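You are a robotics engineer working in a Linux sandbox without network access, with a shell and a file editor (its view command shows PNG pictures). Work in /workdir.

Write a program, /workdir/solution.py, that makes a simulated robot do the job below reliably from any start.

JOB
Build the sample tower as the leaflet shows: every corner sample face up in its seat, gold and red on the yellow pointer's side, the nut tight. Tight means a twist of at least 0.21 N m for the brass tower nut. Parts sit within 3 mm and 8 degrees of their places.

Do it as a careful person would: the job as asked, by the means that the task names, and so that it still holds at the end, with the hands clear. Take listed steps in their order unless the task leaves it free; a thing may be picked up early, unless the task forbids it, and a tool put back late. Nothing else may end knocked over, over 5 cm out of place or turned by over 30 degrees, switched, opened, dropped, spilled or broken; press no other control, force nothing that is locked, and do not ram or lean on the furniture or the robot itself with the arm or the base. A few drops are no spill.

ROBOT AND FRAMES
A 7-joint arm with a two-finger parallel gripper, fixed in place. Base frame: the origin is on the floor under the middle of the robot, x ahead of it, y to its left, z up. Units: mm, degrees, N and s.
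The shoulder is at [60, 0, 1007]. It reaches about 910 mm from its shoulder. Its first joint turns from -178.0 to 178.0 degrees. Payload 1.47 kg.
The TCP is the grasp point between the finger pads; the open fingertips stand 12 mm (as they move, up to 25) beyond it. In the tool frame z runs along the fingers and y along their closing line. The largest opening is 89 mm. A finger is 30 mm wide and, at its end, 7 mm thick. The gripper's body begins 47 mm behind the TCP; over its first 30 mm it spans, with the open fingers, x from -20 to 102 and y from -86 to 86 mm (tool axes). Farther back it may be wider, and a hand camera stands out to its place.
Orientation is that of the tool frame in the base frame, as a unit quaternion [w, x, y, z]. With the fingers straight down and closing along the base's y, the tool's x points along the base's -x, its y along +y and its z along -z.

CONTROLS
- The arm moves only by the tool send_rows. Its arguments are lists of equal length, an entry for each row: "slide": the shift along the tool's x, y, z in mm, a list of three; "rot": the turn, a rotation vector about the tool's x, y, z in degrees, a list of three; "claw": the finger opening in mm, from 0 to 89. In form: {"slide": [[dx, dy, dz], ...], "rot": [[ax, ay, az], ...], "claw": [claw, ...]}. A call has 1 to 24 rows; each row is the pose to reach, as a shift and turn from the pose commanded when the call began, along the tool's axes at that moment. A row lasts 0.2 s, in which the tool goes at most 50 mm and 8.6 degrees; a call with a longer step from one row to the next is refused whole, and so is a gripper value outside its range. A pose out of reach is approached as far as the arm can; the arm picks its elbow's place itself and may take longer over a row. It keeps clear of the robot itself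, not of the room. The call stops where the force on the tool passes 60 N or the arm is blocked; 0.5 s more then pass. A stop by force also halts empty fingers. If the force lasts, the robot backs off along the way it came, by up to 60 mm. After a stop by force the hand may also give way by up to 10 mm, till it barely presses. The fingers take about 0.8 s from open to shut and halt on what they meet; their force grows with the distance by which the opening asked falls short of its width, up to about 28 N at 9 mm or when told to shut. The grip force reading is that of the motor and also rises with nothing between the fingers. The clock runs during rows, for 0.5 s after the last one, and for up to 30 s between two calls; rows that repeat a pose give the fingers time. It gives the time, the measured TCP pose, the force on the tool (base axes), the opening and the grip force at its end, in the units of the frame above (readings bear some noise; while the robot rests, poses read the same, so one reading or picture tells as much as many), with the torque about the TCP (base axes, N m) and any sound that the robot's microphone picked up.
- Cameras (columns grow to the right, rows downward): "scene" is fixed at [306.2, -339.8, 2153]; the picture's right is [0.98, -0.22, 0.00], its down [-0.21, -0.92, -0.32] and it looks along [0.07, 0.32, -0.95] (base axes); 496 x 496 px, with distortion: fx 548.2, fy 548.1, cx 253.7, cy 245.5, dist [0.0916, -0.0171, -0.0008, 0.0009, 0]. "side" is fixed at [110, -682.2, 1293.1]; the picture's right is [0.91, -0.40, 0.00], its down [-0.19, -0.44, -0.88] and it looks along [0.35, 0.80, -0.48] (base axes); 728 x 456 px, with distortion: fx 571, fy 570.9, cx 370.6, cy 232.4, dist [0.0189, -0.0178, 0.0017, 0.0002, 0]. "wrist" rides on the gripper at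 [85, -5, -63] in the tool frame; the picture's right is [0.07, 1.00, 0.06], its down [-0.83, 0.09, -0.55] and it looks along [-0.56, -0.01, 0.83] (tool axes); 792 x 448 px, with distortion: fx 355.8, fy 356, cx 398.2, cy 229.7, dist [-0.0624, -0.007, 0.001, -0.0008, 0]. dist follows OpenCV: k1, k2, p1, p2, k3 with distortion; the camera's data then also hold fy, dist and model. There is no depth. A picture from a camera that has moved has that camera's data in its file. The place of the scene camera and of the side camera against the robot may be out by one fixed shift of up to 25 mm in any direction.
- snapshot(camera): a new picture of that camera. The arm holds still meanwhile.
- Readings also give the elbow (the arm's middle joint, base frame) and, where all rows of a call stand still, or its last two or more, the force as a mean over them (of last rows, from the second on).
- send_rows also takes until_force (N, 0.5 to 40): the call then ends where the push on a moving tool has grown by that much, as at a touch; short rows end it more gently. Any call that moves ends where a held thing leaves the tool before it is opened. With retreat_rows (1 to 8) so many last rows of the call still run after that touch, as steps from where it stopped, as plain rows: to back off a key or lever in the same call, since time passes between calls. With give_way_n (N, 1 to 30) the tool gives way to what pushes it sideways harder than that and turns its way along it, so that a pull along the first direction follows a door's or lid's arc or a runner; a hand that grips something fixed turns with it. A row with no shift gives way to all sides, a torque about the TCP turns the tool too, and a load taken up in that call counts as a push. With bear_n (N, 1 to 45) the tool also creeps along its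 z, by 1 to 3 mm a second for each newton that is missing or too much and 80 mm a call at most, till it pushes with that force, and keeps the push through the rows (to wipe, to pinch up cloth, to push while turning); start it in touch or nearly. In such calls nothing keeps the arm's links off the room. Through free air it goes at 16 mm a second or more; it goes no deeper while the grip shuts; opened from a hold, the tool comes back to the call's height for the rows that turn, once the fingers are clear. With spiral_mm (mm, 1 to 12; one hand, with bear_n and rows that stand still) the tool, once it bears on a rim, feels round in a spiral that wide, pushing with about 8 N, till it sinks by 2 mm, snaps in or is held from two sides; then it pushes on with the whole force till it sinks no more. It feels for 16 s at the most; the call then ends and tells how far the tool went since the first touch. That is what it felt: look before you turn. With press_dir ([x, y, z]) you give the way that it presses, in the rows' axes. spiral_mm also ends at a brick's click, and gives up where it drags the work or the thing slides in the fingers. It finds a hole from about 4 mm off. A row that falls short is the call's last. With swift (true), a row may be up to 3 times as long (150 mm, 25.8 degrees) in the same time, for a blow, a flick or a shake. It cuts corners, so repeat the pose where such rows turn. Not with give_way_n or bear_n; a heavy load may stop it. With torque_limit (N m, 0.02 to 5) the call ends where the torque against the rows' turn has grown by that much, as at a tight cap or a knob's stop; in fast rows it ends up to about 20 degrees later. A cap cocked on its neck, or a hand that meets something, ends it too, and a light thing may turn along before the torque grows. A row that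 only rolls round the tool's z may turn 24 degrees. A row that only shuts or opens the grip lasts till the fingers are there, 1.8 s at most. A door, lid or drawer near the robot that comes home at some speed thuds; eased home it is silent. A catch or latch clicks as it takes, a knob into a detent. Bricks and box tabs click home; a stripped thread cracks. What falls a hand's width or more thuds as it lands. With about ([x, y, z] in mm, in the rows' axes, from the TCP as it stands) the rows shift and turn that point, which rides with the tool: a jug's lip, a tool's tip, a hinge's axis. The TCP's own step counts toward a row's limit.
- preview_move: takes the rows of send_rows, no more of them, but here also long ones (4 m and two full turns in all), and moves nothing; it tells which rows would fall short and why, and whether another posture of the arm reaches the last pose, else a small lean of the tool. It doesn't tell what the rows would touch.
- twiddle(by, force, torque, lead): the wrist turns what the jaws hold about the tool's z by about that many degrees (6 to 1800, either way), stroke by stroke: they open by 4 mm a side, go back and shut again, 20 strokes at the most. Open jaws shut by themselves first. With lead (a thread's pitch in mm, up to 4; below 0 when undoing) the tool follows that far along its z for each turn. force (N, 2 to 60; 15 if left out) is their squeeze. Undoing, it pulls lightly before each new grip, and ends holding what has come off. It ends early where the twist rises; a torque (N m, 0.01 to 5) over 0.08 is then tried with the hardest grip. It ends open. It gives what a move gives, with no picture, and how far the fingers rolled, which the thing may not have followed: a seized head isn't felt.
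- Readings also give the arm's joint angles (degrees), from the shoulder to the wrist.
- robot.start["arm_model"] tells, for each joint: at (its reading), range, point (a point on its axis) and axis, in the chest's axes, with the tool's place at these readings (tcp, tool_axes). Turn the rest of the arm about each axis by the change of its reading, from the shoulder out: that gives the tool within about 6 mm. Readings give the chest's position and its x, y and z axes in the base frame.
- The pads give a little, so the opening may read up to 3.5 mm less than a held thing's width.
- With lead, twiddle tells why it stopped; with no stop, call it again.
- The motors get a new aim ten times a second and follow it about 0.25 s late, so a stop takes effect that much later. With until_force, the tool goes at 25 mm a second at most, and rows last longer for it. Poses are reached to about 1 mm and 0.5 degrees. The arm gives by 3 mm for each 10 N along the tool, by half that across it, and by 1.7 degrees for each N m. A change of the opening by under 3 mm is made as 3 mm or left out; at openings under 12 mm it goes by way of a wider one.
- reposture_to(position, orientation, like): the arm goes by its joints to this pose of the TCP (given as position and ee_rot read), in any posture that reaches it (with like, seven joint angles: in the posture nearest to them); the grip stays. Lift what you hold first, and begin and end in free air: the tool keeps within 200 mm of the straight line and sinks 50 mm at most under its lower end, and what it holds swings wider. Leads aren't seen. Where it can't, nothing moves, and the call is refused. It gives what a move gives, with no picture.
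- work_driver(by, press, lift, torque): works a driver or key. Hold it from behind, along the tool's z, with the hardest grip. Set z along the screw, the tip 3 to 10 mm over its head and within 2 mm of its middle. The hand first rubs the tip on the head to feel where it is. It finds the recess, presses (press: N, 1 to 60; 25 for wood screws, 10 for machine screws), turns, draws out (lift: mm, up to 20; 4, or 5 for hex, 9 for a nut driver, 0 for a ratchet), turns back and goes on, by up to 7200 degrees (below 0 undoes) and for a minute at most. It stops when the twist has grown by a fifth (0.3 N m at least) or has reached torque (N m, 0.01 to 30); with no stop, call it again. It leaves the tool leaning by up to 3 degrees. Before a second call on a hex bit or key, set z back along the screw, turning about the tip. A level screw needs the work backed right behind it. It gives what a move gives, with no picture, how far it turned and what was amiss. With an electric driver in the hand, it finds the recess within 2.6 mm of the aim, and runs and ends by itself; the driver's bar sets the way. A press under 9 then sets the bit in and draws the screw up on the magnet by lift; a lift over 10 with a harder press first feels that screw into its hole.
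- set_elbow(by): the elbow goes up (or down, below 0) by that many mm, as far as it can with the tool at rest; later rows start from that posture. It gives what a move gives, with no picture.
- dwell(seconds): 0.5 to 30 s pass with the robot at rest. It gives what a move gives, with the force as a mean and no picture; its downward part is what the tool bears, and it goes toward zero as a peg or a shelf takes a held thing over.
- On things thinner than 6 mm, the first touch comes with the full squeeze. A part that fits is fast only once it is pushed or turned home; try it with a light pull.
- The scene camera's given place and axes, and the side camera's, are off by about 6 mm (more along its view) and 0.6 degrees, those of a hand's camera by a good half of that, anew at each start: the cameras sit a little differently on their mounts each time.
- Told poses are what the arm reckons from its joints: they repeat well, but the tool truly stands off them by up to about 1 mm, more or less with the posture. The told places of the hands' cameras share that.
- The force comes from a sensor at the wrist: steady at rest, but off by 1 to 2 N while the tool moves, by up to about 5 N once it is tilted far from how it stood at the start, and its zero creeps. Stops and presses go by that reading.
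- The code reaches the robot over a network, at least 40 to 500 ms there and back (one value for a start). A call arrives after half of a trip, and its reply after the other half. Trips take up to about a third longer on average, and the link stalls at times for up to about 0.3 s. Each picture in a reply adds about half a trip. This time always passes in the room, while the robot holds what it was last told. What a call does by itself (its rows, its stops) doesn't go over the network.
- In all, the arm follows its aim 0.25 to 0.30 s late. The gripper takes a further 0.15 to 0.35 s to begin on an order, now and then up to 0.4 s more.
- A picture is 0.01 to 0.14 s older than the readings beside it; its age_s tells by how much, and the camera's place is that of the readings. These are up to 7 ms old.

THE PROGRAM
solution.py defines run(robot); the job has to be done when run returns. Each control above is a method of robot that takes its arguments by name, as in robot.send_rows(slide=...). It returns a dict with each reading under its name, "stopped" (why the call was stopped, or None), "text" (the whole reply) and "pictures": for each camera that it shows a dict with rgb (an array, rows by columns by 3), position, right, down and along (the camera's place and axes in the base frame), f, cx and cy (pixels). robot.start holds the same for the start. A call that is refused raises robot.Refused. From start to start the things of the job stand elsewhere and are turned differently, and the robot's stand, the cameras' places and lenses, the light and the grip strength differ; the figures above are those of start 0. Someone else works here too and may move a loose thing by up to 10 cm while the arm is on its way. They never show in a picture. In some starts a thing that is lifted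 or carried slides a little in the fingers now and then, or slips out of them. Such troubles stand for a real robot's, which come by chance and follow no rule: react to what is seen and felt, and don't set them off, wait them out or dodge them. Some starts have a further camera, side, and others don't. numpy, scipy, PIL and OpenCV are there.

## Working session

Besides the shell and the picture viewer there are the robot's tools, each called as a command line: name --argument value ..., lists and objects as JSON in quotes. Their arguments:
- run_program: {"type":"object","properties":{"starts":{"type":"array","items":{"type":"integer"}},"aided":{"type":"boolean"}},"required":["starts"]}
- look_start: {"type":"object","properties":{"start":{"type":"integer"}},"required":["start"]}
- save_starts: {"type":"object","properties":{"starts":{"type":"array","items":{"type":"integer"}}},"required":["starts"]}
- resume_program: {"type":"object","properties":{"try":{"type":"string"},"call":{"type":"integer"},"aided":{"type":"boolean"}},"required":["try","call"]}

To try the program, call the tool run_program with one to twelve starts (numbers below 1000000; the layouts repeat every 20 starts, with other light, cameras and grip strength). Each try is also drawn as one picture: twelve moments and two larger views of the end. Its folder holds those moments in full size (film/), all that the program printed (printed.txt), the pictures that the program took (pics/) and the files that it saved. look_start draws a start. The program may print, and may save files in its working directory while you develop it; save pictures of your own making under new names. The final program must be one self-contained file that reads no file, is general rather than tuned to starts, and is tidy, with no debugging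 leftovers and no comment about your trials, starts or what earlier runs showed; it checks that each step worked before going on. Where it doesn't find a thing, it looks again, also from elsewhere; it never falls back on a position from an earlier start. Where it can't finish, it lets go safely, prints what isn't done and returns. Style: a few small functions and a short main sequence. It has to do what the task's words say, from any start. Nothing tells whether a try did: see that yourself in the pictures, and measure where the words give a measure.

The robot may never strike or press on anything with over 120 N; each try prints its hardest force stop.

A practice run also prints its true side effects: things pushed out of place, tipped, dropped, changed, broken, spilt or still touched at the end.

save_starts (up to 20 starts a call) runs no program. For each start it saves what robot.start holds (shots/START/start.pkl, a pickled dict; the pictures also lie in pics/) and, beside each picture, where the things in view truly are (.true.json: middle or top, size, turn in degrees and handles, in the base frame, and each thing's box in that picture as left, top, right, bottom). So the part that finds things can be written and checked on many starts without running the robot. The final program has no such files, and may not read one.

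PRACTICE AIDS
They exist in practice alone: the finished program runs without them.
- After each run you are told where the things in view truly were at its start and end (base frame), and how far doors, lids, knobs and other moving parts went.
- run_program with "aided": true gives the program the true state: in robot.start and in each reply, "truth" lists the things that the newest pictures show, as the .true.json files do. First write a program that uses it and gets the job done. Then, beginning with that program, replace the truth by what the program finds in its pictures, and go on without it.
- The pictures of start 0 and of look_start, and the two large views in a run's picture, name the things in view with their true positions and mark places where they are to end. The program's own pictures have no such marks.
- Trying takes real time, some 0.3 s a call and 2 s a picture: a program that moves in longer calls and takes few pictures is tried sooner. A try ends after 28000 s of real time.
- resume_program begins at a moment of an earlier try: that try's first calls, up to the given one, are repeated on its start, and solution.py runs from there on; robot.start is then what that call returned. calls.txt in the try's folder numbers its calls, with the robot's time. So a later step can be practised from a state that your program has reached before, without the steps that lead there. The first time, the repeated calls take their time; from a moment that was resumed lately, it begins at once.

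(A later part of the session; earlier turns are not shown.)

```bash
cd /workdir; cat dev/build.sh
```

```text
#!/bin/bash
# usage: build.sh [final | extra.py]
cd /workdir
if [ "$1" = final ]; then cat src/*.py | grep -v '#D$' > solution.py; else cat src/*.py dev/debug.py $1 > solution.py; fi
python3 -c "import ast;ast.parse(open('solution.py').read())"
```

```bash
cd /workdir && cat src/a_geom.py src/b_shape.py src/c_parts.py src/d_view.py
```

```text
"""Builds the sample tower: three rounds of sleeve, tier and four corner samples, then header and nut.

Units are mm, degrees and N. A pose is a 4x4 matrix in the robot's base frame.
"""
import collections
import itertools

import cv2
import numpy as np
from scipy import ndimage, optimize
from scipy.spatial import cKDTree

X, Y, Z = np.eye(3)
FINGERS_DOWN = np.diag([1.0, -1.0, -1.0, 1.0])


class Trouble(Exception):
    """A step did not work out."""


# ---------------------------------------------------------------- poses

def wrap(angle, period=360.0):
    return (angle + period / 2) % period - period / 2


def unit(v):
    return v / np.maximum(np.linalg.norm(v, axis=-1, keepdims=True), 1e-9)


def shift(x=0.0, y=0.0, z=0.0):
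    pose = np.eye(4)
    pose[:3, 3] = x, y, z
    return pose


def turn(rotvec):
    pose = np.eye(4)
    pose[:3, :3] = cv2.Rodrigues(np.radians(np.asarray(rotvec, float)))[0]
    return pose


def rotvec(pose):
    return np.degrees(cv2.Rodrigues(np.ascontiguousarray(pose[:3, :3]))[0].ravel())


def nudge(six):
    """A pose from a shift and a rotation vector."""
    return shift(*six[:3]) @ turn(six[3:6])


def raised(pose, by):
    return shift(z=by) @ pose


def inv(pose):
    return np.linalg.inv(pose)


def apply(pose, points):
    return np.asarray(points, float) @ pose[:3, :3].T + pose[:3, 3]


def bearing(v):
    return np.degrees(np.arctan2(v[1], v[0]))


def swing(a, b):
    """The shortest turn that takes direction a to direction b, as a rotation vector."""
    axis = np.cross(a, b)
    return unit(axis) * np.degrees(np.arctan2(np.linalg.norm(axis), np.dot(a, b)))


def tilt(pose):
    return np.degrees(np.arccos(np.clip(pose[2, 2], -1, 1)))


def apart(a, b):
    """Distance and angle between two poses."""
    return np.linalg.norm(a[:3, 3] - b[:3, 3]), np.linalg.norm(rotvec(inv(a) @ b))


def hand_at(point, heading, lean=0.0):
    """Tool pose, fingers down, its camera on the heading's side; a positive lean lowers the camera."""
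    return shift(*point) @ turn(Z * heading) @ turn(Y * lean) @ FINGERS_DOWN


# ---------------------------------------------------------------- shapes

def prism(outline, low, high, hole=False):
    """A loft (rings, hole) that stands on a counter-clockwise outline."""
    return [np.c_[outline, np.full(len(outline), z)] for z in (low, high)], hole


def mitre(profile, corner, length):
    """An L-shaped loft: its outer corner at (corner, corner), its profile as (way in from outside, height)."""
    side, z = corner - np.array(profile)[:, 0], np.array(profile)[:, 1]
    end = np.full(len(z), corner - length)
    return [np.c_[side, end, z], np.c_[side, side, z], np.c_[end, side, z]], False


def rectangle(x0, x1, y0, y1):
    return np.array([(x0, y0), (x1, y0), (x1, y1), (x0, y1)], float)


def square(half):
    return rectangle(-half, half, -half, half)


def circle(radius, count=36):
    angles = np.arange(count) * 2 * np.pi / count
    return radius * np.c_[np.cos(angles), np.sin(angles)]


def loft_edges(rings, hole):
    """The edges of a loft as (start, end, normal of one face, normal of the other)."""
    ahead = [np.roll(ring, -1, 0) for ring in rings]
    sides = [unit(np.cross(ahead[k] - rings[k], rings[k + 1] - rings[k])) for k in range(len(rings) - 1)]
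    last = unit(rings[-1] - rings[-2])
    if hole:
        return [(rings[-1], ahead[-1], last, -last)]
    edges = [(rings[0], ahead[0], sides[0], unit(rings[0] - rings[1])), (rings[-1], ahead[-1], sides[-1], last)]
    return edges + [(rings[k], rings[k + 1], side, np.roll(side, 1, 0)) for k, side in enumerate(sides)]


class Shape:
    """A polyhedral model made of lofts, with points spread along its edges."""

    def __init__(self, lofts, spacing=2.0):
        self.faces = []
        for rings, hole in lofts:
            if not hole:
                self.faces += [rings[0], rings[-1]]
                for a, b in zip(rings, rings[1:]):
                    self.faces += list(np.stack([a, np.roll(a, -1, 0), np.roll(b, -1, 0), b], 1))
        self.corners = np.vstack(self.faces)
        quads = np.array([face for face in self.faces if len(face) == 4])
        self.quad_normals = unit(np.cross(quads[:, 2] - quads[:, 0], quads[:, 3] - quads[:, 1]))
        self.quad_levels = (self.quad_normals * quads[:, 0]).sum(1)
        self.quads = quads
        edges = np.concatenate([np.stack(e, 1) for loft in lofts for e in loft_edges(*loft)])
        counts = np.maximum(1, np.linalg.norm(edges[:, 1] - edges[:, 0], axis=1) // spacing).astype(int)
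        self.share = np.concatenate([(np.arange(n) + 1.0) / (n + 1) for n in counts])
        self.counts = counts
        edges = np.repeat(edges, counts, 0)
        self.points = edges[:, 0] + self.share[:, None] * (edges[:, 1] - edges[:, 0])
        self.tangents = unit(edges[:, 1] - edges[:, 0])
        self.normals = edges[:, 2:]

    def hides(self, eye, points):
        """Which points lie behind this shape, seen from the eye."""
        rays = points - eye
        spokes = self.quads - eye
        sides = rays @ np.cross(spokes, np.roll(spokes, -1, 1)).reshape(-1, 3).T > 0
        within = sides.reshape(len(rays), -1, 4).sum(2) % 4 == 0
        eye_side = np.sign(self.quad_normals @ eye - self.quad_levels)
        return (within & ((points @ self.quad_normals.T - self.quad_levels) * eye_side < -0.1)).any(1)

    def outline(self, eye):
        """Indices of the edge points that show from the eye, and which of them are mere creases."""
        front = (self.normals * (eye - self.points)[:, None]).sum(2) > 0
        crease = front.all(1) & ((self.normals[:, 0] * self.normals[:, 1]).sum(1) < 0.3)
        shown = np.flatnonzero(crease | (front[:, 0] != front[:, 1]))
        shown = shown[~self.hides(eye, self.points[shown])]
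        return shown, crease[shown]


# ---------------------------------------------------------------- the kit (sizes before scaling)

STACK_STEP = 22.8                      # height of a sleeve, and of a tier with its hub
PLATE, FENCE_TOP, HUB = 5.7, 4.6, 12.3
FOOT_RADIUS, FOOT_RIM, FOOT_TOP, ROD_SHOULDER, ROD_TOP = 66.5, 10.0, 16.7, 179.5, 189.8
HEADER_HEIGHT, NUT_HEIGHT, PITCH = 26.5, 14.4, 1.5
TIGHT = 0.21                           # N m
SIZES = ("large", "medium", "small")
TIERS = {"large": (81.4, 44.4, 58.45), "medium": (66.2, 36.4, 46.95), "small": (51.9, 28.4, 36.5)}
SAMPLES = {"large": (68.6, 22.6, 17.0), "medium": (55.2, 18.9, 16.0), "small": (41.9, 15.1, 15.1)}
SEAT_TURNS = {"white": 180, "blue": 90, "red": 0, "gold": 270}     # from the corner left of the pointer
STEPS = [name for size in SIZES for name in ["sleeve", f"{size} tier"] + [f"{size} {colour} sample" for colour in SEAT_TURNS]]
STEPS += ["header", "nut"]
OTHER_RESTS = {"sleeve": [Y * 90], "header": [X * 90], "sample": [X * -90, Y * 90, X * 180]}


def tier_lofts(half, fence_length, block):
    fence = mitre([(0, 0), (2.6, 0), (2.6, 3.0), (1.8, 4.2), (-0.2, FENCE_TOP)], half, fence_length)[0]
    stop = [np.c_[rectangle(block - 13.25, block - cut, block - 13.25, block - cut), [z] * 4]
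            for cut, z in ((0, 0), (0, 2.5), (1.25, FENCE_TOP))]
    seats = [([apply(shift(z=PLATE) @ turn(Z * angle), ring) for ring in rings], False)
             for angle in SEAT_TURNS.values() for rings in (fence, stop)]
    return [prism(square(half), 0, PLATE), prism(square(HUB), PLATE, STACK_STEP),
            prism(square(5.0), 0, STACK_STEP, hole=True)] + seats


def sample_lofts(length, w, h):
    moulding = [(0, 0), (w - 3.8, 0), (w - 3.8, 5.4), (w, 5.4), (w, 0.71 * h), (0.82 * w, 0.86 * h),
                (0.5 * w, 0.83 * h), (0.27 * w, 0.98 * h), (0.1 * w, h), (0, 0.89 * h)]
    return [mitre(moulding, length / 2, length)]


def foot_lofts():
    """The foot, its pointer along x, the square rod and the stud."""
    return [prism(circle(FOOT_RADIUS, 72), 0, FOOT_RIM), prism(np.array([(59, -14.7), (95.5, 0), (59, 14.7)]), 0, 12.3),
            prism(square(4.75), FOOT_TOP, ROD_SHOULDER), prism(circle(3.4, 16), ROD_SHOULDER, ROD_TOP)]


class Kind:
    """A kind of part: its form, colour, size class, and the turn after which it looks the same."""

    def __init__(self, form, colour, period, lofts, scale, size=None):
        self.form, self.colour, self.period, self.scale, self.size = form, colour, period, scale, size
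        self.name = " ".join(word for word in (size, colour if form == "sample" else None, form) if word)
        lofts = [([ring * scale for ring in rings], hole) for rings, hole in lofts]
        self.shape, self.blob = Shape(lofts, 3.0 if form in ("tier", "foot") else 2.0), Shape(lofts[:1])
        self.height = self.shape.corners[:, 2].max()
        self.box = np.array([(self.blob.corners.min(0), self.blob.corners.max(0))])
        self.radius = np.linalg.norm(self.blob.corners[:, :2], axis=1).max()
        self.rests = [(np.eye(4), period)] + [(self.laid(turn(way)), 360) for way in OTHER_RESTS.get(form, ())]
        self.twins = [np.eye(4)] + [shift(z=self.height) @ turn(X * 180)] * (form == "sleeve")

    def laid(self, attitude):
        corners = apply(attitude, self.blob.corners)
        return shift(*-(corners.min(0) + corners.max(0))[:2] / 2, -corners[:, 2].min()) @ attitude

    def alike(self, a, b, distance, angle):
        """Whether two poses of this kind of part are much the same, allowing for its symmetry."""
        change, middle = inv(a) @ b, Z * self.height / 2
        lean = min(tilt(change), 180 - tilt(change)) if self.form == "sleeve" else tilt(change)
        twist = abs(wrap(bearing(change[:2, 0]), self.period)) if self.period else 0
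        return np.linalg.norm(apply(change, middle) - middle) < distance and max(lean, twist) < angle


def make_kit(scale):
    nut = [np.c_[circle(r), [z] * 36] for r, z in ((14.8, 0), (14.8, 12.8), (13.8, NUT_HEIGHT))]
    sleeve = [prism(circle(12.3), 0, STACK_STEP), prism(circle(6.95), 0, STACK_STEP, hole=True)]
    header = [prism(rectangle(-34, 34, -10.35, 10.35), 0, HEADER_HEIGHT), prism(square(5), 0, HEADER_HEIGHT, hole=True)]
    kinds = [Kind("foot", "slate", 0, foot_lofts(), scale), Kind("sleeve", "black", 0, sleeve, scale),
             Kind("header", "green", 180, header, scale), Kind("nut", "brass", 0, [(nut, False)], scale)]
    for size in SIZES:
        kinds.append(Kind("tier", "wood", 90, tier_lofts(*TIERS[size]), scale, size))
        kinds += [Kind("sample", colour, 360, sample_lofts(*SAMPLES[size]), scale, size) for colour in SEAT_TURNS]
    return {kind.name: kind for kind in kinds}


# ---------------------------------------------------------------- pictures

def fingertip(opening):
    """How far the fingertips stand beyond the TCP."""
    return np.sqrt(55.0 ** 2 - (opening / 2 - 9.0) ** 2) - 29.9


def finger_boxes(opening):
    """The fingers and their links as (low corner, high corner) in the tool frame."""
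    tip, pad = fingertip(opening), opening / 2
    one = [((-16, pad, tip - 22), (16, pad + 8, tip)), ((-16, pad, tip - 38), (16, pad + 13, tip - 22)),
           ((-17, pad, tip - 50), (17, pad + 24, tip - 38)), ((-17, min(pad, 12), -47), (17, pad + 34, tip - 50))]
    return one + [((a[0], -b[1], a[2]), (b[0], -a[1], b[2])) for a, b in one]


class View:
    """A picture of the wrist camera, with the hand's pose and opening."""

    def __init__(self, picture, hand, opening, mount_error):
        self.rgb = np.asarray(picture["rgb"], np.float32)
        self.focal = np.array([picture["f"], picture.get("fy", picture["f"])])
        self.centre = np.array([picture["cx"], picture["cy"]])
        self.dist = np.asarray(picture.get("dist", np.zeros(5)), float)
        u, _, vt = np.linalg.svd(np.array([picture[k] for k in ("right", "down", "along")], float).T)
        self.told = shift(*picture["position"])
        self.told[:3, :3] = u @ vt
        self.hand, self.opening, self.mount_error = hand, opening, mount_error

    @property
    def pose(self):
        return self.told @ nudge(self.mount_error)

    def lens(self, points):
        """Pixels of points that are given in the camera's frame."""
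        depth = np.maximum(points[..., 2], np.hypot(points[..., 0], points[..., 1]) / 1.7)
        x, y = points[..., 0] / depth, points[..., 1] / depth
        k1, k2, p1, p2, k3 = self.dist
        r2 = x * x + y * y
        gain = 1 + r2 * (k1 + r2 * (k2 + r2 * k3))
        bent = [x * gain + 2 * p1 * x * y + p2 * (r2 + 2 * x * x), y * gain + p1 * (r2 + 2 * y * y) + 2 * p2 * x * y]
        return np.stack(bent, -1) * self.focal + self.centre

    def pixels(self, points):
        return self.lens(apply(inv(self.pose), points))

    def read(self, pixels):
        grid = pixels.astype(np.float32).reshape(len(pixels), -1, 2)
        colours = cv2.remap(self.rgb, grid, None, cv2.INTER_CUBIC, borderMode=cv2.BORDER_REPLICATE)
        return np.clip(colours, 0, 255).reshape(pixels.shape[:-1] + (3,))

    def shows(self, points):
        """Which points are in the picture and not behind the hand."""
        local = apply(inv(self.pose), points)
        pixels = self.lens(local)
        shown = np.hypot(local[..., 0], local[..., 1]) < 1.6 * local[..., 2]
        shown &= ((pixels > 3) & (pixels < np.array(self.rgb.shape[1::-1]) - 4)).all(-1)
        eye = apply(inv(self.hand), self.pose[:3, 3])
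        slopes = 1 / (apply(inv(self.hand), points) - eye + 1e-9)
        for low, high in finger_boxes(self.opening) + [((-30, -52, -150), (30, 52, -45))]:
            a, b = (np.array(low) - (1, 0.7, 1) - eye) * slopes, (np.array(high) + (1, 0.7, 1) - eye) * slopes
            shown &= np.minimum(a, b).max(-1).clip(0) > np.maximum(a, b).min(-1).clip(None, 1)
        return shown


# ---------------------------------------------------------------- fitting shapes to the edges in pictures

class Edges:
    """A shape's outline in one view, with the picture's edge strength across it."""
    STEP = 0.5

    def __init__(self, view, shape, in_camera, reach, screens):
        shown, crease = shape.outline(inv(in_camera)[:3, 3])
        points = shape.points[shown]
        pixels = view.lens(apply(in_camera, points))
        along = view.lens(apply(in_camera, points + shape.tangents[shown])) - pixels
        length, along = np.linalg.norm(along, axis=1), unit(along)
        across = along[:, ::-1] * (1, -1)
        world = apply(view.pose @ in_camera, points)
        keep = view.shows(world)
        for screen in screens:
            keep &= ~screen.hides(view.pose[:3, 3], world)
        weights = np.minimum(length, 1.5) * np.where(crease, 0.4, 1.0)
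        a, b = cKDTree(pixels).query_pairs(4.5, output_type="ndarray").T
        gap = np.abs(((pixels[a] - pixels[b]) * across[a]).sum(1))
        twin = (gap > 0.6) & (gap < 3.5) & (np.abs((along[a] * along[b]).sum(1)) > 0.98)
        crowded = np.unique(np.r_[a[twin], b[twin]])
        weights[crowded] *= np.where(crease[crowded], 0.02, 0.3)
        self.view, self.points, self.pixels = view, points[keep], pixels[keep]
        self.across, self.weights = across[keep], weights[keep]
        self.offsets = np.arange(-reach, reach + 0.1, self.STEP)
        self.strength = self.measure(along[keep]) if keep.any() else np.zeros((0, len(self.offsets)))

    def measure(self, along):
        steps = np.arange(self.offsets[0] - 2, self.offsets[-1] + 2.1, self.STEP)
        line = self.pixels[:, None] + steps[:, None] * self.across[:, None]
        colours = sum(self.view.read(line + k * along[:, None]) for k in (-1.2, 0, 1.2)) / 3
        slope = ndimage.gaussian_filter1d(colours, 1.2, 1, order=1) / self.STEP
        level = ndimage.uniform_filter1d(colours.mean(2), 25, 1) + 40
        return (np.linalg.norm(slope, axis=2) / level)[:, 4:-4]

    def moved(self, in_camera):
        """How far each point moves across its edge, in pixels, if the shape stands so."""
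        return ((self.view.lens(apply(in_camera, self.points)) - self.pixels) * self.across).sum(1)


def best_draw(strength, slopes, weights, reach):
    """Searches the parameters at random, ever more narrowly, for the most edge under the outline."""
    random = np.random.default_rng(0)
    merit = strength / (strength + 0.06)
    size = slopes.shape[1]
    draws, spread = random.normal(size=(1500, size)), 1.0
    for blur in (2.5, 1.8, 1.2, 0.8, 0.5):
        table = ndimage.gaussian_filter1d(merit, blur / Edges.STEP, 1)
        table -= 0.5 * ndimage.gaussian_filter1d(merit, 3 * blur / Edges.STEP, 1)
        table[:, [0, -1]] = table.mean()
        columns = np.clip((draws @ slopes.T + reach) / Edges.STEP + 0.5, 0, merit.shape[1] - 1).astype(int)
        scores = table[np.arange(len(table)), columns] @ weights / weights.sum() - 0.001 * (draws ** 2).sum(1)
        best = draws[np.argsort(-scores)[:20]]
        spread *= 0.5
        steps = best[random.integers(20, size=600)] - best[random.integers(20, size=600)]
        draws = np.r_[best, np.repeat(best, 30, 0) + 0.5 * steps + 0.4 * spread * random.normal(size=(600, size))]
    return best[0]


def nearest_peaks(strength, offsets):
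    """For each point the offset and strength of the likeliest edge near it."""
    left, middle, right = strength[:, :-2], strength[:, 1:-1], strength[:, 2:]
    merit = ((middle > left) & (middle >= right)) * middle * np.exp(-(offsets[1:-1] / 1.6) ** 2)
    at = np.arange(len(merit)), merit.argmax(1)
    fine = 0.5 * (right[at] - left[at]) / np.maximum(2 * middle[at] - left[at] - right[at], 1e-9)
    return offsets[1:-1][at[1]] + np.clip(fine, -1, 1) * Edges.STEP, middle[at] * (merit[at] > 0)


def fit(pairs, place, size, search=True, screens=(), start=None):
    """Finds the parameters x that lay the shapes' outlines on the pictures' edges.

    pairs lists (view, shape), place(x) gives each pair's pose in its camera, and x is expected to be
    of order one. Returns x and the share of the outlines that lies on an edge.
    """
    x = np.zeros(size) if start is None else np.array(start, float)
    for reach in (20, 3, 3, 2.5) if search else (3, 3, 2.5):
        edges = [Edges(view, shape, pose, reach, screens) for (view, shape), pose in zip(pairs, place(x))]
        weights = np.concatenate([e.weights for e in edges])
        if weights.sum() < 5:
            return x, 0.0
        strength = np.vstack([e.strength for e in edges])
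        slopes = np.array([np.concatenate([e.moved(pose) for e, pose in zip(edges, place(x + 0.01 * step))])
                           for step in np.eye(size)]).T / 0.01
        if reach > 3:
            some = slice(None, None, 1 + len(weights) // 500)
            x = x + best_draw(strength[some], slopes[some], weights[some], reach)
            continue
        found, peak = nearest_peaks(strength, edges[0].offsets)
        clear = weights * peak ** 2 / (peak ** 2 + 0.03 ** 2)
        change = np.zeros(size)
        for width in (1.5, 1.0, 0.7, 0.7):
            trust = clear / (1 + ((found - slopes @ change) / width) ** 2) ** 2
            change = np.linalg.solve((slopes.T * trust) @ slopes + np.eye(size), slopes.T @ (trust * found) - x)
        x = x + change
    return x, clear[np.abs(found - slopes @ change) < 0.9].sum() / weights.sum()
```

```bash
cd /workdir && cat src/e_find.py
```

```text
# ---------------------------------------------------------------- finding things

class Thing:
    def __init__(self, kind, pose, score=0.0):
        self.kind, self.pose, self.score = kind, pose, score

    @property
    def middle(self):
        return apply(self.pose, Z * self.kind.height / 2)

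    @property
    def points(self):
        return apply(self.pose, self.kind.shape.points)

    @property
    def footprint(self):
        return cv2.convexHull(apply(self.pose, self.kind.blob.corners)[:, :2].astype(np.float32))

    def hides(self, eye, points):
        back = inv(self.pose)
        return self.kind.shape.hides(apply(back, eye), apply(back, points))


def ramp(value, zero, one):
    return np.clip((value - zero) / (one - zero), 0, 1)


def disc(radius):
    return cv2.getStructuringElement(cv2.MORPH_ELLIPSE, (2 * int(radius) + 1,) * 2)


def colour_masks(rgb, valid, on_wood):
    """How much each cell of a top view looks like the table and like each of the kit's colours."""
    hue, sat, val = cv2.split(cv2.cvtColor(rgb, cv2.COLOR_RGB2HSV))

    def tinted(middle, width, least):
        return ramp(np.abs(wrap(hue - middle)), width + 8, width) * ramp(sat, least - 0.06, least + 0.06)

    def against(ground):
        ground = (ground & valid).astype(np.float32)
        return val * (cv2.blur(ground, (61, 61)) + 1e-3) / (cv2.blur(ground * val, (61, 61)) + 0.12)

    def closed(mask, kernel):
        return cv2.morphologyEx(mask, cv2.MORPH_CLOSE, kernel)

    green = ramp(np.log(rgb + 5) @ np.float32([-0.65, 1, -0.35]), 0.09, 0.14) * tinted(140, 50, 0.08)
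    warm, rich = closed(tinted(42, 21, 0.28), np.ones((3, 3))), closed(tinted(44, 12, 0.62), disc(2))
    filled = np.where(valid, val, np.median(np.r_[val[valid], 100])).clip(0, 255).astype(np.uint8)
    light = val / np.maximum(cv2.medianBlur(filled, 61), 10)
    white = (ramp(light, 0.55, 0.75) if on_wood else ramp(light, 1.15, 1.4)) * ramp(sat, 0.36, 0.24) * (1 - green)
    gold = np.maximum(rich, ramp(light, 1.15, 1.4) * ramp(sat, 0.42, 0.34) * cv2.dilate(rich, disc(2)))
    dark = ramp(np.maximum(light, against((green < 0.5) & (sat < 0.25))), 0.85, 0.65) * ramp(sat * val, 28, 18)
    masks = {"table": green, "red": tinted(0, 14, 0.36), "blue": tinted(218, 18, 0.25), "yellow": tinted(48, 15, 0.35),
             "wood": warm, "bare": warm * (1 - gold), "gold": gold if on_wood else np.maximum(gold, 0.6 * warm),
             "white": white, "brass": np.maximum(warm, white), "black": closed(dark * (1 - 0.7 * green), disc(2)),
             "green": green * np.maximum(closed(1 - green * valid, np.ones((23, 23))), ramp(against(green > 0.5), 0.95, 0.8))}
    return {name: (mask * valid).astype(np.float32) for name, mask in masks.items()}


def level_grid(corner, count, cell, level):
    xs, ys = np.meshgrid(corner[0] + cell * np.arange(count), corner[1] + cell * np.arange(count))
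    return np.stack([xs, ys, np.full(xs.shape, float(level))], -1)


class TopView:
    """A view thrown onto the level plane on which things stand: that of the mats, or of a tier on the tower."""
    CELL = 2.0

    def __init__(self, view, table, level=None):
        self.view, self.level, self.eye = view, level or table.level, view.pose[:3, 3]
        span = max(250, 1.1 * (self.eye[2] - self.level))
        self.corner = self.eye[:2] - span
        grid = level_grid(self.corner, 2 * int(span / self.CELL), self.CELL, self.level)
        self.valid = (view.shows(grid[::2, ::2]) & table.covers(grid[::2, ::2])).repeat(2, 0).repeat(2, 1)
        self.rgb = view.read(view.pixels(grid)) / table.white
        self.masks = colour_masks(self.rgb, self.valid, level is not None)
        if self.eye[2] - self.level > 350 and level is None:          # too far off to tell gold from wood
            self.masks["gold"] = np.maximum(self.masks["gold"], self.masks["wood"])

    def cells(self, points):
        rays = points - self.eye
        reach = (self.level - self.eye[2]) / np.minimum(rays[..., 2:], -5)
        return (self.eye[:2] + rays[..., :2] * reach - self.corner) / self.CELL

    def places(self, cells):
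        return np.concatenate([self.corner + cells * self.CELL, np.full(cells.shape[:-1] + (1,), self.level)], -1)

    def sample(self, image, points):
        return ndimage.map_coordinates(image, np.moveaxis(self.cells(points), -1, 0)[::-1], order=0)

    def stamp(self, shape, pose, origin=(0, 0), size=None):
        """A shape's silhouette in the window of cells that begins at origin."""
        image = np.zeros(size or self.valid.shape, np.float32)
        corners = np.round((self.cells(apply(pose, shape.corners)) - origin) * 16).astype(np.int32)
        for face in np.split(corners, np.cumsum([len(face) for face in shape.faces])[:-1]):
            cv2.fillPoly(image, [face], 1.0, shift=4)
        return image * np.maximum(1.5 * cv2.blur(image, (3, 3)) - 0.5, 0)

    def uncovered(self, things):
        """The cells in view that these things do not take up."""
        taken = sum((self.stamp(thing.kind.shape, thing.pose) for thing in things), np.zeros(self.valid.shape))
        return (self.valid & (cv2.dilate(taken, disc(1)) == 0)).astype(np.float32)

    def overlap(self, thing, free):
        """How well a thing's silhouette and its colour cover each other, and how much of it is in view."""
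        body, mask = self.stamp(thing.kind.blob, thing.pose), self.masks[thing.kind.colour]
        if thing.kind.form == "sample" and tilt(thing.pose) > 45:          # its back and ends are bare wood
            back = self.stamp(thing.kind.blob, thing.pose @ np.diag([1, 1, 0, 1])) * (apply(inv(thing.pose), self.eye)[2] < 0)
            mask = np.maximum(mask * (1 - back), self.masks["bare"])
        rim, mask = cv2.dilate(body, np.ones((7, 7))) - body, mask * free
        seen = np.vdot(body, free)
        return np.vdot(body, mask) / (seen + np.vdot(rim, mask) + 1), seen / (body.sum() + 1)

    def best_match(self, kind, rest, mask, free, centre, reach):
        """The best place and turn for a kind of thing, resting so, within reach of a cell."""
        attitude, period = rest
        half = int((kind.radius + 1.5 * apply(attitude, kind.blob.corners)[:, 2].max()) / self.CELL) + 4
        window = np.float32([[1, 0, half + reach - centre[0]], [0, 1, half + reach - centre[1]]])
        mask, free = (cv2.warpAffine(image, window, (2 * (half + reach) + 1,) * 2) for image in (mask, free))
        best = Thing(kind, np.eye(4))
        for angle in np.arange(0, max(period, 1), 6 if kind.form == "tier" else 12):
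            pose = shift(*self.places(centre)) @ turn(Z * angle) @ attitude
            body = self.stamp(kind.blob, pose, centre - half, (2 * half + 1,) * 2)
            rim = cv2.dilate(body, np.ones((7, 7))) - body
            inside, around, seen = (cv2.matchTemplate(*pair, cv2.TM_CCORR) for pair in ((mask, body), (mask, rim), (free, body)))
            _, score, _, at = cv2.minMaxLoc(inside / (around + 0.7 * seen + 0.3 * body.sum()))
            if score > best.score:
                best = Thing(kind, shift(*((np.array(at) - reach) * self.CELL)) @ pose, score)
        return best

    def proposals(self, family, free, others, tumbled):
        """Rough guesses at things of one colour, from the patches that the other views bear out."""
        def tint(top):
            return np.maximum(top.masks[family[0].colour], top.masks["bare"] * tumbled)

        radii = [kind.radius / self.CELL for kind in family]
        ways = [(kind, rest) for kind in family for k, rest in enumerate(kind.rests) if kind.form != "sample" or (k > 0) == tumbled]
        least, mask, found = 0.5 * min(radii) ** 2, tint(self) * free, []
        patches = cv2.morphologyEx((mask > 0.5).astype(np.uint8), cv2.MORPH_OPEN, disc(1 + min(radii) // 20 * 5))
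        _, labels, stats, _ = cv2.connectedComponentsWithStats(patches)
        for label, (x, y, w, h, area) in list(enumerate(stats))[1:]:
            if not least < area < 2000 + 6 * max(radii) ** 2:
                continue
            places = self.places(np.argwhere(labels == label)[:, ::-1])
            echo = [(top.sample(tint(top), places).sum(), top.sample(top.valid, places).sum()) for top in others]
            for _ in range(3 * (np.divide(*np.sum(echo, 0)) > 0.3)):
                centre, reach = np.array([x + w // 2, y + h // 2]), max(w, h) // 2
                guesses = [self.best_match(kind, rest, mask, free, centre, reach) for kind, rest in ways]
                best = max(guesses, key=lambda guess: guess.score)
                found += [guess for guess in guesses if guess.score > max(0.45, best.score - 0.1)]
                mask *= 1 - cv2.dilate(self.stamp(best.kind.blob, best.pose), disc(1))
                if best.score < 0.45 or mask[labels == label].sum() < least:
                    break
        return found

    def foot_guess(self, kind):
        """The likeliest round patch that is not table and has a yellow pointer at its rim."""
        inner = FOOT_RADIUS * kind.scale / self.CELL
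        ys, xs = np.mgrid[-45:46, -45:46]

        def ring(image, low, high):
            kernel = ((np.hypot(xs, ys) >= low) & (np.hypot(xs, ys) < high)).astype(np.float32)
            return cv2.filter2D(image, -1, kernel / kernel.sum(), borderType=cv2.BORDER_CONSTANT)

        grey = self.valid - np.max([self.masks[colour] for colour in ("table", "red", "blue", "wood")], 0)
        merit = ring(grey, 0, inner - 1) ** 6 * ring(self.masks["table"], inner + 2, inner + 6)
        _, score, _, at = cv2.minMaxLoc(merit * ramp(ring(self.masks["yellow"], inner, inner + 9), 0, 0.02))
        poses = [shift(*self.places(np.array(at)) - FOOT_RIM * Z) @ turn(Z * angle) for angle in range(360)]
        pointer = [self.sample(self.masks["yellow"], apply(pose, [(66, 0, 12), (74, 0, 12)])).sum() for pose in poses]
        return Thing(kind, poses[ndimage.gaussian_filter1d(pointer, 5, mode="wrap").argmax()], score)


def refit_together(things, views, spread, frame, screens=(), search=True):
    """The move that lays things on the views' edges, and the share of their outlines that then fits.

    spread is how far they may be off, in mm and degrees along the frame's axes. Each of several
    views may shift a little against the others, as the arm's reckoning does.
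    """
    cameras = [inv(view.pose) @ frame for view in views]
    poses = [inv(frame) @ thing.pose for thing in things]
    slack = 0.4 * (len(views) > 1)

    def place(x):
        move = nudge(x[:6] * spread)
        return [shift(*slack * x[6 + 2 * k:8 + 2 * k]) @ camera @ move @ pose for k, camera in enumerate(cameras) for pose in poses]

    pairs = [(view, thing.kind.shape) for view in views for thing in things]
    x, support = fit(pairs, place, 6 + 2 * len(views), search, screens)
    return frame @ nudge(x[:6] * spread) @ inv(frame), support


def refit(thing, views, spread, frame=None, screens=(), search=True):
    move, support = refit_together([thing], views, spread, shift(*thing.middle) if frame is None else frame, screens, search)
    return Thing(thing.kind, move @ thing.pose, support)


def coincide(a, b, share=0.5):
    """Whether two things would take up the same room."""
    if np.linalg.norm((a.middle - b.middle)[:2]) > max(a.kind.radius, b.kind.radius):
        return False
    a, b = a.footprint, b.footprint
    return cv2.intersectConvexConvex(a, b)[0] > share * min(cv2.contourArea(a), cv2.contourArea(b))


def levelled(thing):
    """A thing turned about its middle into the nearest of the attitudes in which it rests."""
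    upright = min((swing(thing.pose[:3, :3] @ attitude[2, :3], Z) for attitude, _ in thing.kind.rests), key=np.linalg.norm)
    return Thing(thing.kind, shift(*thing.middle) @ turn(upright) @ shift(*-thing.middle) @ thing.pose)


def confirm(guess, tops, frees, known):
    """Fits a guess to the views that show it best, and scores it by edges and colour together."""
    rays = np.array([top.eye - guess.middle for top in tops])
    worth = np.array([top.overlap(guess, free)[1] for top, free in zip(tops, frees)]) ** 4
    worth *= np.where(unit(rays)[:, 2] > 0.97, 0.7, 1) / np.linalg.norm(rays, axis=1)      # tops glare from right above
    best = [k for k in np.argsort(-worth)[:3] if worth[k] >= 0.1 * worth.max()]
    screens = [thing for thing in known if any(thing.hides(tops[k].eye, guess.points[::5]).any() for k in best)]

    def fitted(start, spread):
        thing = refit(start, [tops[k].view for k in best], spread, screens=screens)
        thing.score = (thing.score + np.mean([tops[k].overlap(thing, frees[k])[0] for k in best])) / 2
        return thing

    flat = fitted(levelled(guess), (3, 3, 4, 0, 0, 4))
    if len(best) < 2 or not 0.45 < flat.score < 0.88:
        return flat
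    tipped = fitted(fitted(guess, (3, 3, 4, 9, 9, 5)), (1.5, 1.5, 2, 5, 5, 2))
    return tipped if tipped.score > flat.score + 0.03 and apart(tipped.pose, levelled(tipped).pose)[1] > 3 else flat


def pick_out(candidates, wanted, least):
    """The candidates that together fill the list of wanted kinds best, and the kinds left over."""
    sites = {}
    for thing in sorted((thing for thing in candidates if thing.score > least), key=lambda thing: -thing.score):
        site = next((other for other in sites if coincide(thing, other)), thing)
        sites.setdefault(site, {}).setdefault(thing.kind, thing)
    offers = [[site.get(kind) for kind in wanted] for site in sites.values()]
    gains = np.reshape([[thing.score - least if thing else 0 for thing in row] for row in offers], (len(offers), len(wanted)))
    chosen = {k: offers[row][k] for row, k in zip(*optimize.linear_sum_assignment(-gains)) if offers[row][k]}
    return list(chosen.values()), [kind for k, kind in enumerate(wanted) if k not in chosen]


def find_things(tops, wanted, known=(), believed=(), lost=None):
    """Things of the wanted kinds beside the known ones.

    Those believed to be in view are tried first. A lost sample is sought on its other faces too.
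    """
    frees = [top.uncovered(known) for top in tops]
    guesses = [thing for thing in believed if sum(top.overlap(thing, free)[1] for top, free in zip(tops, frees)) > 1.5]
    candidates = [confirm(thing, tops, frees, known) if thing in guesses else thing for thing in believed]
    for top, free in zip(tops, frees):
        sure, missing = pick_out(candidates, wanted, 0.8)
        free = free * top.uncovered(sure)
        searches = [([kind for kind in dict.fromkeys(missing) if kind.colour == colour], False)
                    for colour in sorted({kind.colour for kind in missing})]
        for family, tumbled in searches + [([lost], True)] * (lost in missing and lost.form == "sample"):
            for guess in top.proposals(family, free, tops, tumbled):
                if not any(old.kind is guess.kind and old.score > guess.score - 0.1
                           and guess.kind.alike(guess.pose, old.pose, 7, 15) for old in guesses):
                    guesses.append(guess)
                    candidates.append(confirm(guess, tops, frees, known))
    DEBUG[:] = candidates  #D
    return pick_out(candidates, wanted, 0.62)[0]


DEBUG = []  #D
def self_calibrate(thing, views):
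    """The camera's error on its mount, and a thing's pose and scale, from varied views of that thing."""
    spread, corners = np.r_[4, 4, 5, 0.4, 0.4, 0.4, 5, 5, 8, 0.3, 0.3, 2, 0.04], thing.kind.blob.corners

    def sighting(view):
        frame = shift(*thing.middle) @ turn(swing(Z, view.pose[:3, 3] - thing.middle))
        return refit(refit(thing, [view], (6, 6, 12, 0.5, 0.5, 2), frame), [view], (2, 2, 6, 1, 1, 1), frame)

    def place(x):
        p = x[:13] * spread
        pose = thing.pose @ nudge(p[6:12]) @ np.diag([1 + p[12]] * 3 + [1])
        return [inv(shift(*0.5 * slack) @ view.told @ nudge(p[:6])) @ pose for view, slack in zip(views, x[13:].reshape(-1, 3))]

    def misfit(x):
        return np.concatenate([x] + [2 * seen.score ** 2 * (view.lens(apply(pose, corners)) - view.pixels(apply(seen.pose, corners))).ravel()
                                     for view, pose, seen in zip(views, place(x), sightings)])

    sightings, size = [sighting(view) for view in views], 13 + 3 * len(views)
    x = optimize.least_squares(misfit, np.zeros(size), loss="soft_l1", max_nfev=15).x
    for _ in range(2):
        x, support = fit([(view, thing.kind.shape) for view in views], place, size, False, start=x)
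    p = x[:13] * spread
    return p[:6], Thing(thing.kind, thing.pose @ nudge(p[6:12]), support), thing.kind.scale * (1.001 + p[12])


class Table:
    """The level of the mats, the colour of the light, and where the table's top lies bare."""
    CELL = 12.0

    def __init__(self, views, shoulder):
        def discord(level):
            grid = level_grid(shoulder[:2] + (150, -250), 80, 9.0, level)
            shown = np.array([view.shows(grid) for view in views])[..., None]
            colours = np.array([view.read(view.pixels(grid)) for view in views])
            tints = colours / (colours.sum(-1, keepdims=True) + 30)
            mean = (tints * shown).sum(0) / np.maximum(shown.sum(0), 1)
            return (np.abs(tints - mean) * shown).sum() / np.maximum(shown.sum(0) - 1, 0).sum()

        rough = min(shoulder[2] - np.arange(160, 380, 20), key=discord)
        self.level = min(rough + np.arange(-15, 16, 5), key=discord) - PLATE
        self.shoulder, self.white = shoulder, np.ones(3, np.float32)
        self.grid = level_grid(shoulder[:2] + (-150, -750), 145, self.CELL, 0)
        self.extent = np.abs(np.linalg.norm((self.grid - shoulder)[..., :2], axis=-1) - 580) < 420
        self.green = self.bare = self.mats = self.lane = self.extent

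    def covers(self, points, region=None):
        cells = np.moveaxis(points - self.grid[0, 0], -1, 0)[1::-1] / self.CELL
        return ndimage.map_coordinates(self.extent if region is None else region, cells, order=0)

    def hull(self, points):
        cells = np.round((points[:, :2] - self.grid[0, 0, :2]) / self.CELL).astype(np.int32)
        return cv2.fillConvexPoly(np.zeros(self.extent.shape, np.uint8), cv2.convexHull(cells), 1) > 0

    def learn(self, views, tiers):
        """Takes the level and the grey of the mat from the tiers, then maps the green top."""
        self.level = np.median([tier.pose[2, 3] for tier in tiers])
        mat = np.vstack([apply(t.pose, t.kind.blob.points * (1, 1, 0) * (1 + 16 / t.kind.radius)) for t in tiers])
        colours = np.vstack([view.read(view.pixels(mat))[view.shows(mat)] for view in views]) + 1
        tints = colours / colours.mean(1, keepdims=True)
        self.white = np.median(tints[tints[:, 1] < np.percentile(tints[:, 1], 70)], 0)
        tops, grid = [TopView(view, self) for view in views], self.grid + Z * self.level
        self.green = sum(top.sample(top.masks["table"] - 0.6 * top.valid, grid) for top in tops) > 0
        labels, _ = ndimage.label(ndimage.binary_opening(self.green))
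        self.bare = (labels > 0) & (np.bincount(labels.ravel())[labels] > 40)
        corners = cv2.boxPoints(cv2.minAreaRect(self.grid[self.bare][:, :2].astype(np.float32)))
        self.extent &= ndimage.binary_dilation(self.hull(corners) | self.hull(mat))

    def learn_mats(self, groups, foot):
        """Maps the mats on which these groups of parts lie, and the level ground round the foot."""
        ground = sum(self.hull(np.vstack([thing.points for thing in group])) for group in groups if group) > 0
        self.mats = ndimage.binary_fill_holes(ground & ~self.green)
        self.lane = ndimage.binary_erosion(ndimage.binary_closing(self.green | self.hull(foot.points), disc(2)))

    def flat_spots(self, radius, bare_level):
        """Points on the mats and the bare top where a thing of this radius can lie flat."""
        room = [ndimage.distance_transform_edt(region)[::2, ::2] * self.CELL for region in (self.mats, self.bare)]
        grid = self.grid[::2, ::2]
        return np.r_[grid[room[0] > min(radius, 30) + 25] + Z * self.level, grid[room[1] > radius + 25] + Z * bare_level]

    def clutter(self, tops, things):
        """Points on the leaflet and on whatever else hides the table outside the kit's ground."""
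        ground = self.hull(np.vstack([thing.points[:, :2] for thing in things] + [circle(150) + self.shoulder[:2]]))
        cloud = np.stack([self.grid + Z * (self.level + height) for height in np.arange(0, 290, self.CELL)])
        solid = np.broadcast_to(self.extent & ~self.bare & ~ground, cloud.shape[:-1]).copy()
        for top in tops:
            solid &= top.sample(cv2.erode(top.masks["table"], disc(3)), cloud) < 0.8
        solid[0] = ndimage.binary_opening(solid[0], disc(3))
        solid = np.cumprod(solid, 0) > 0
        return cloud[solid & solid[5] & ~ndimage.binary_erosion(solid, border_value=1)]
```

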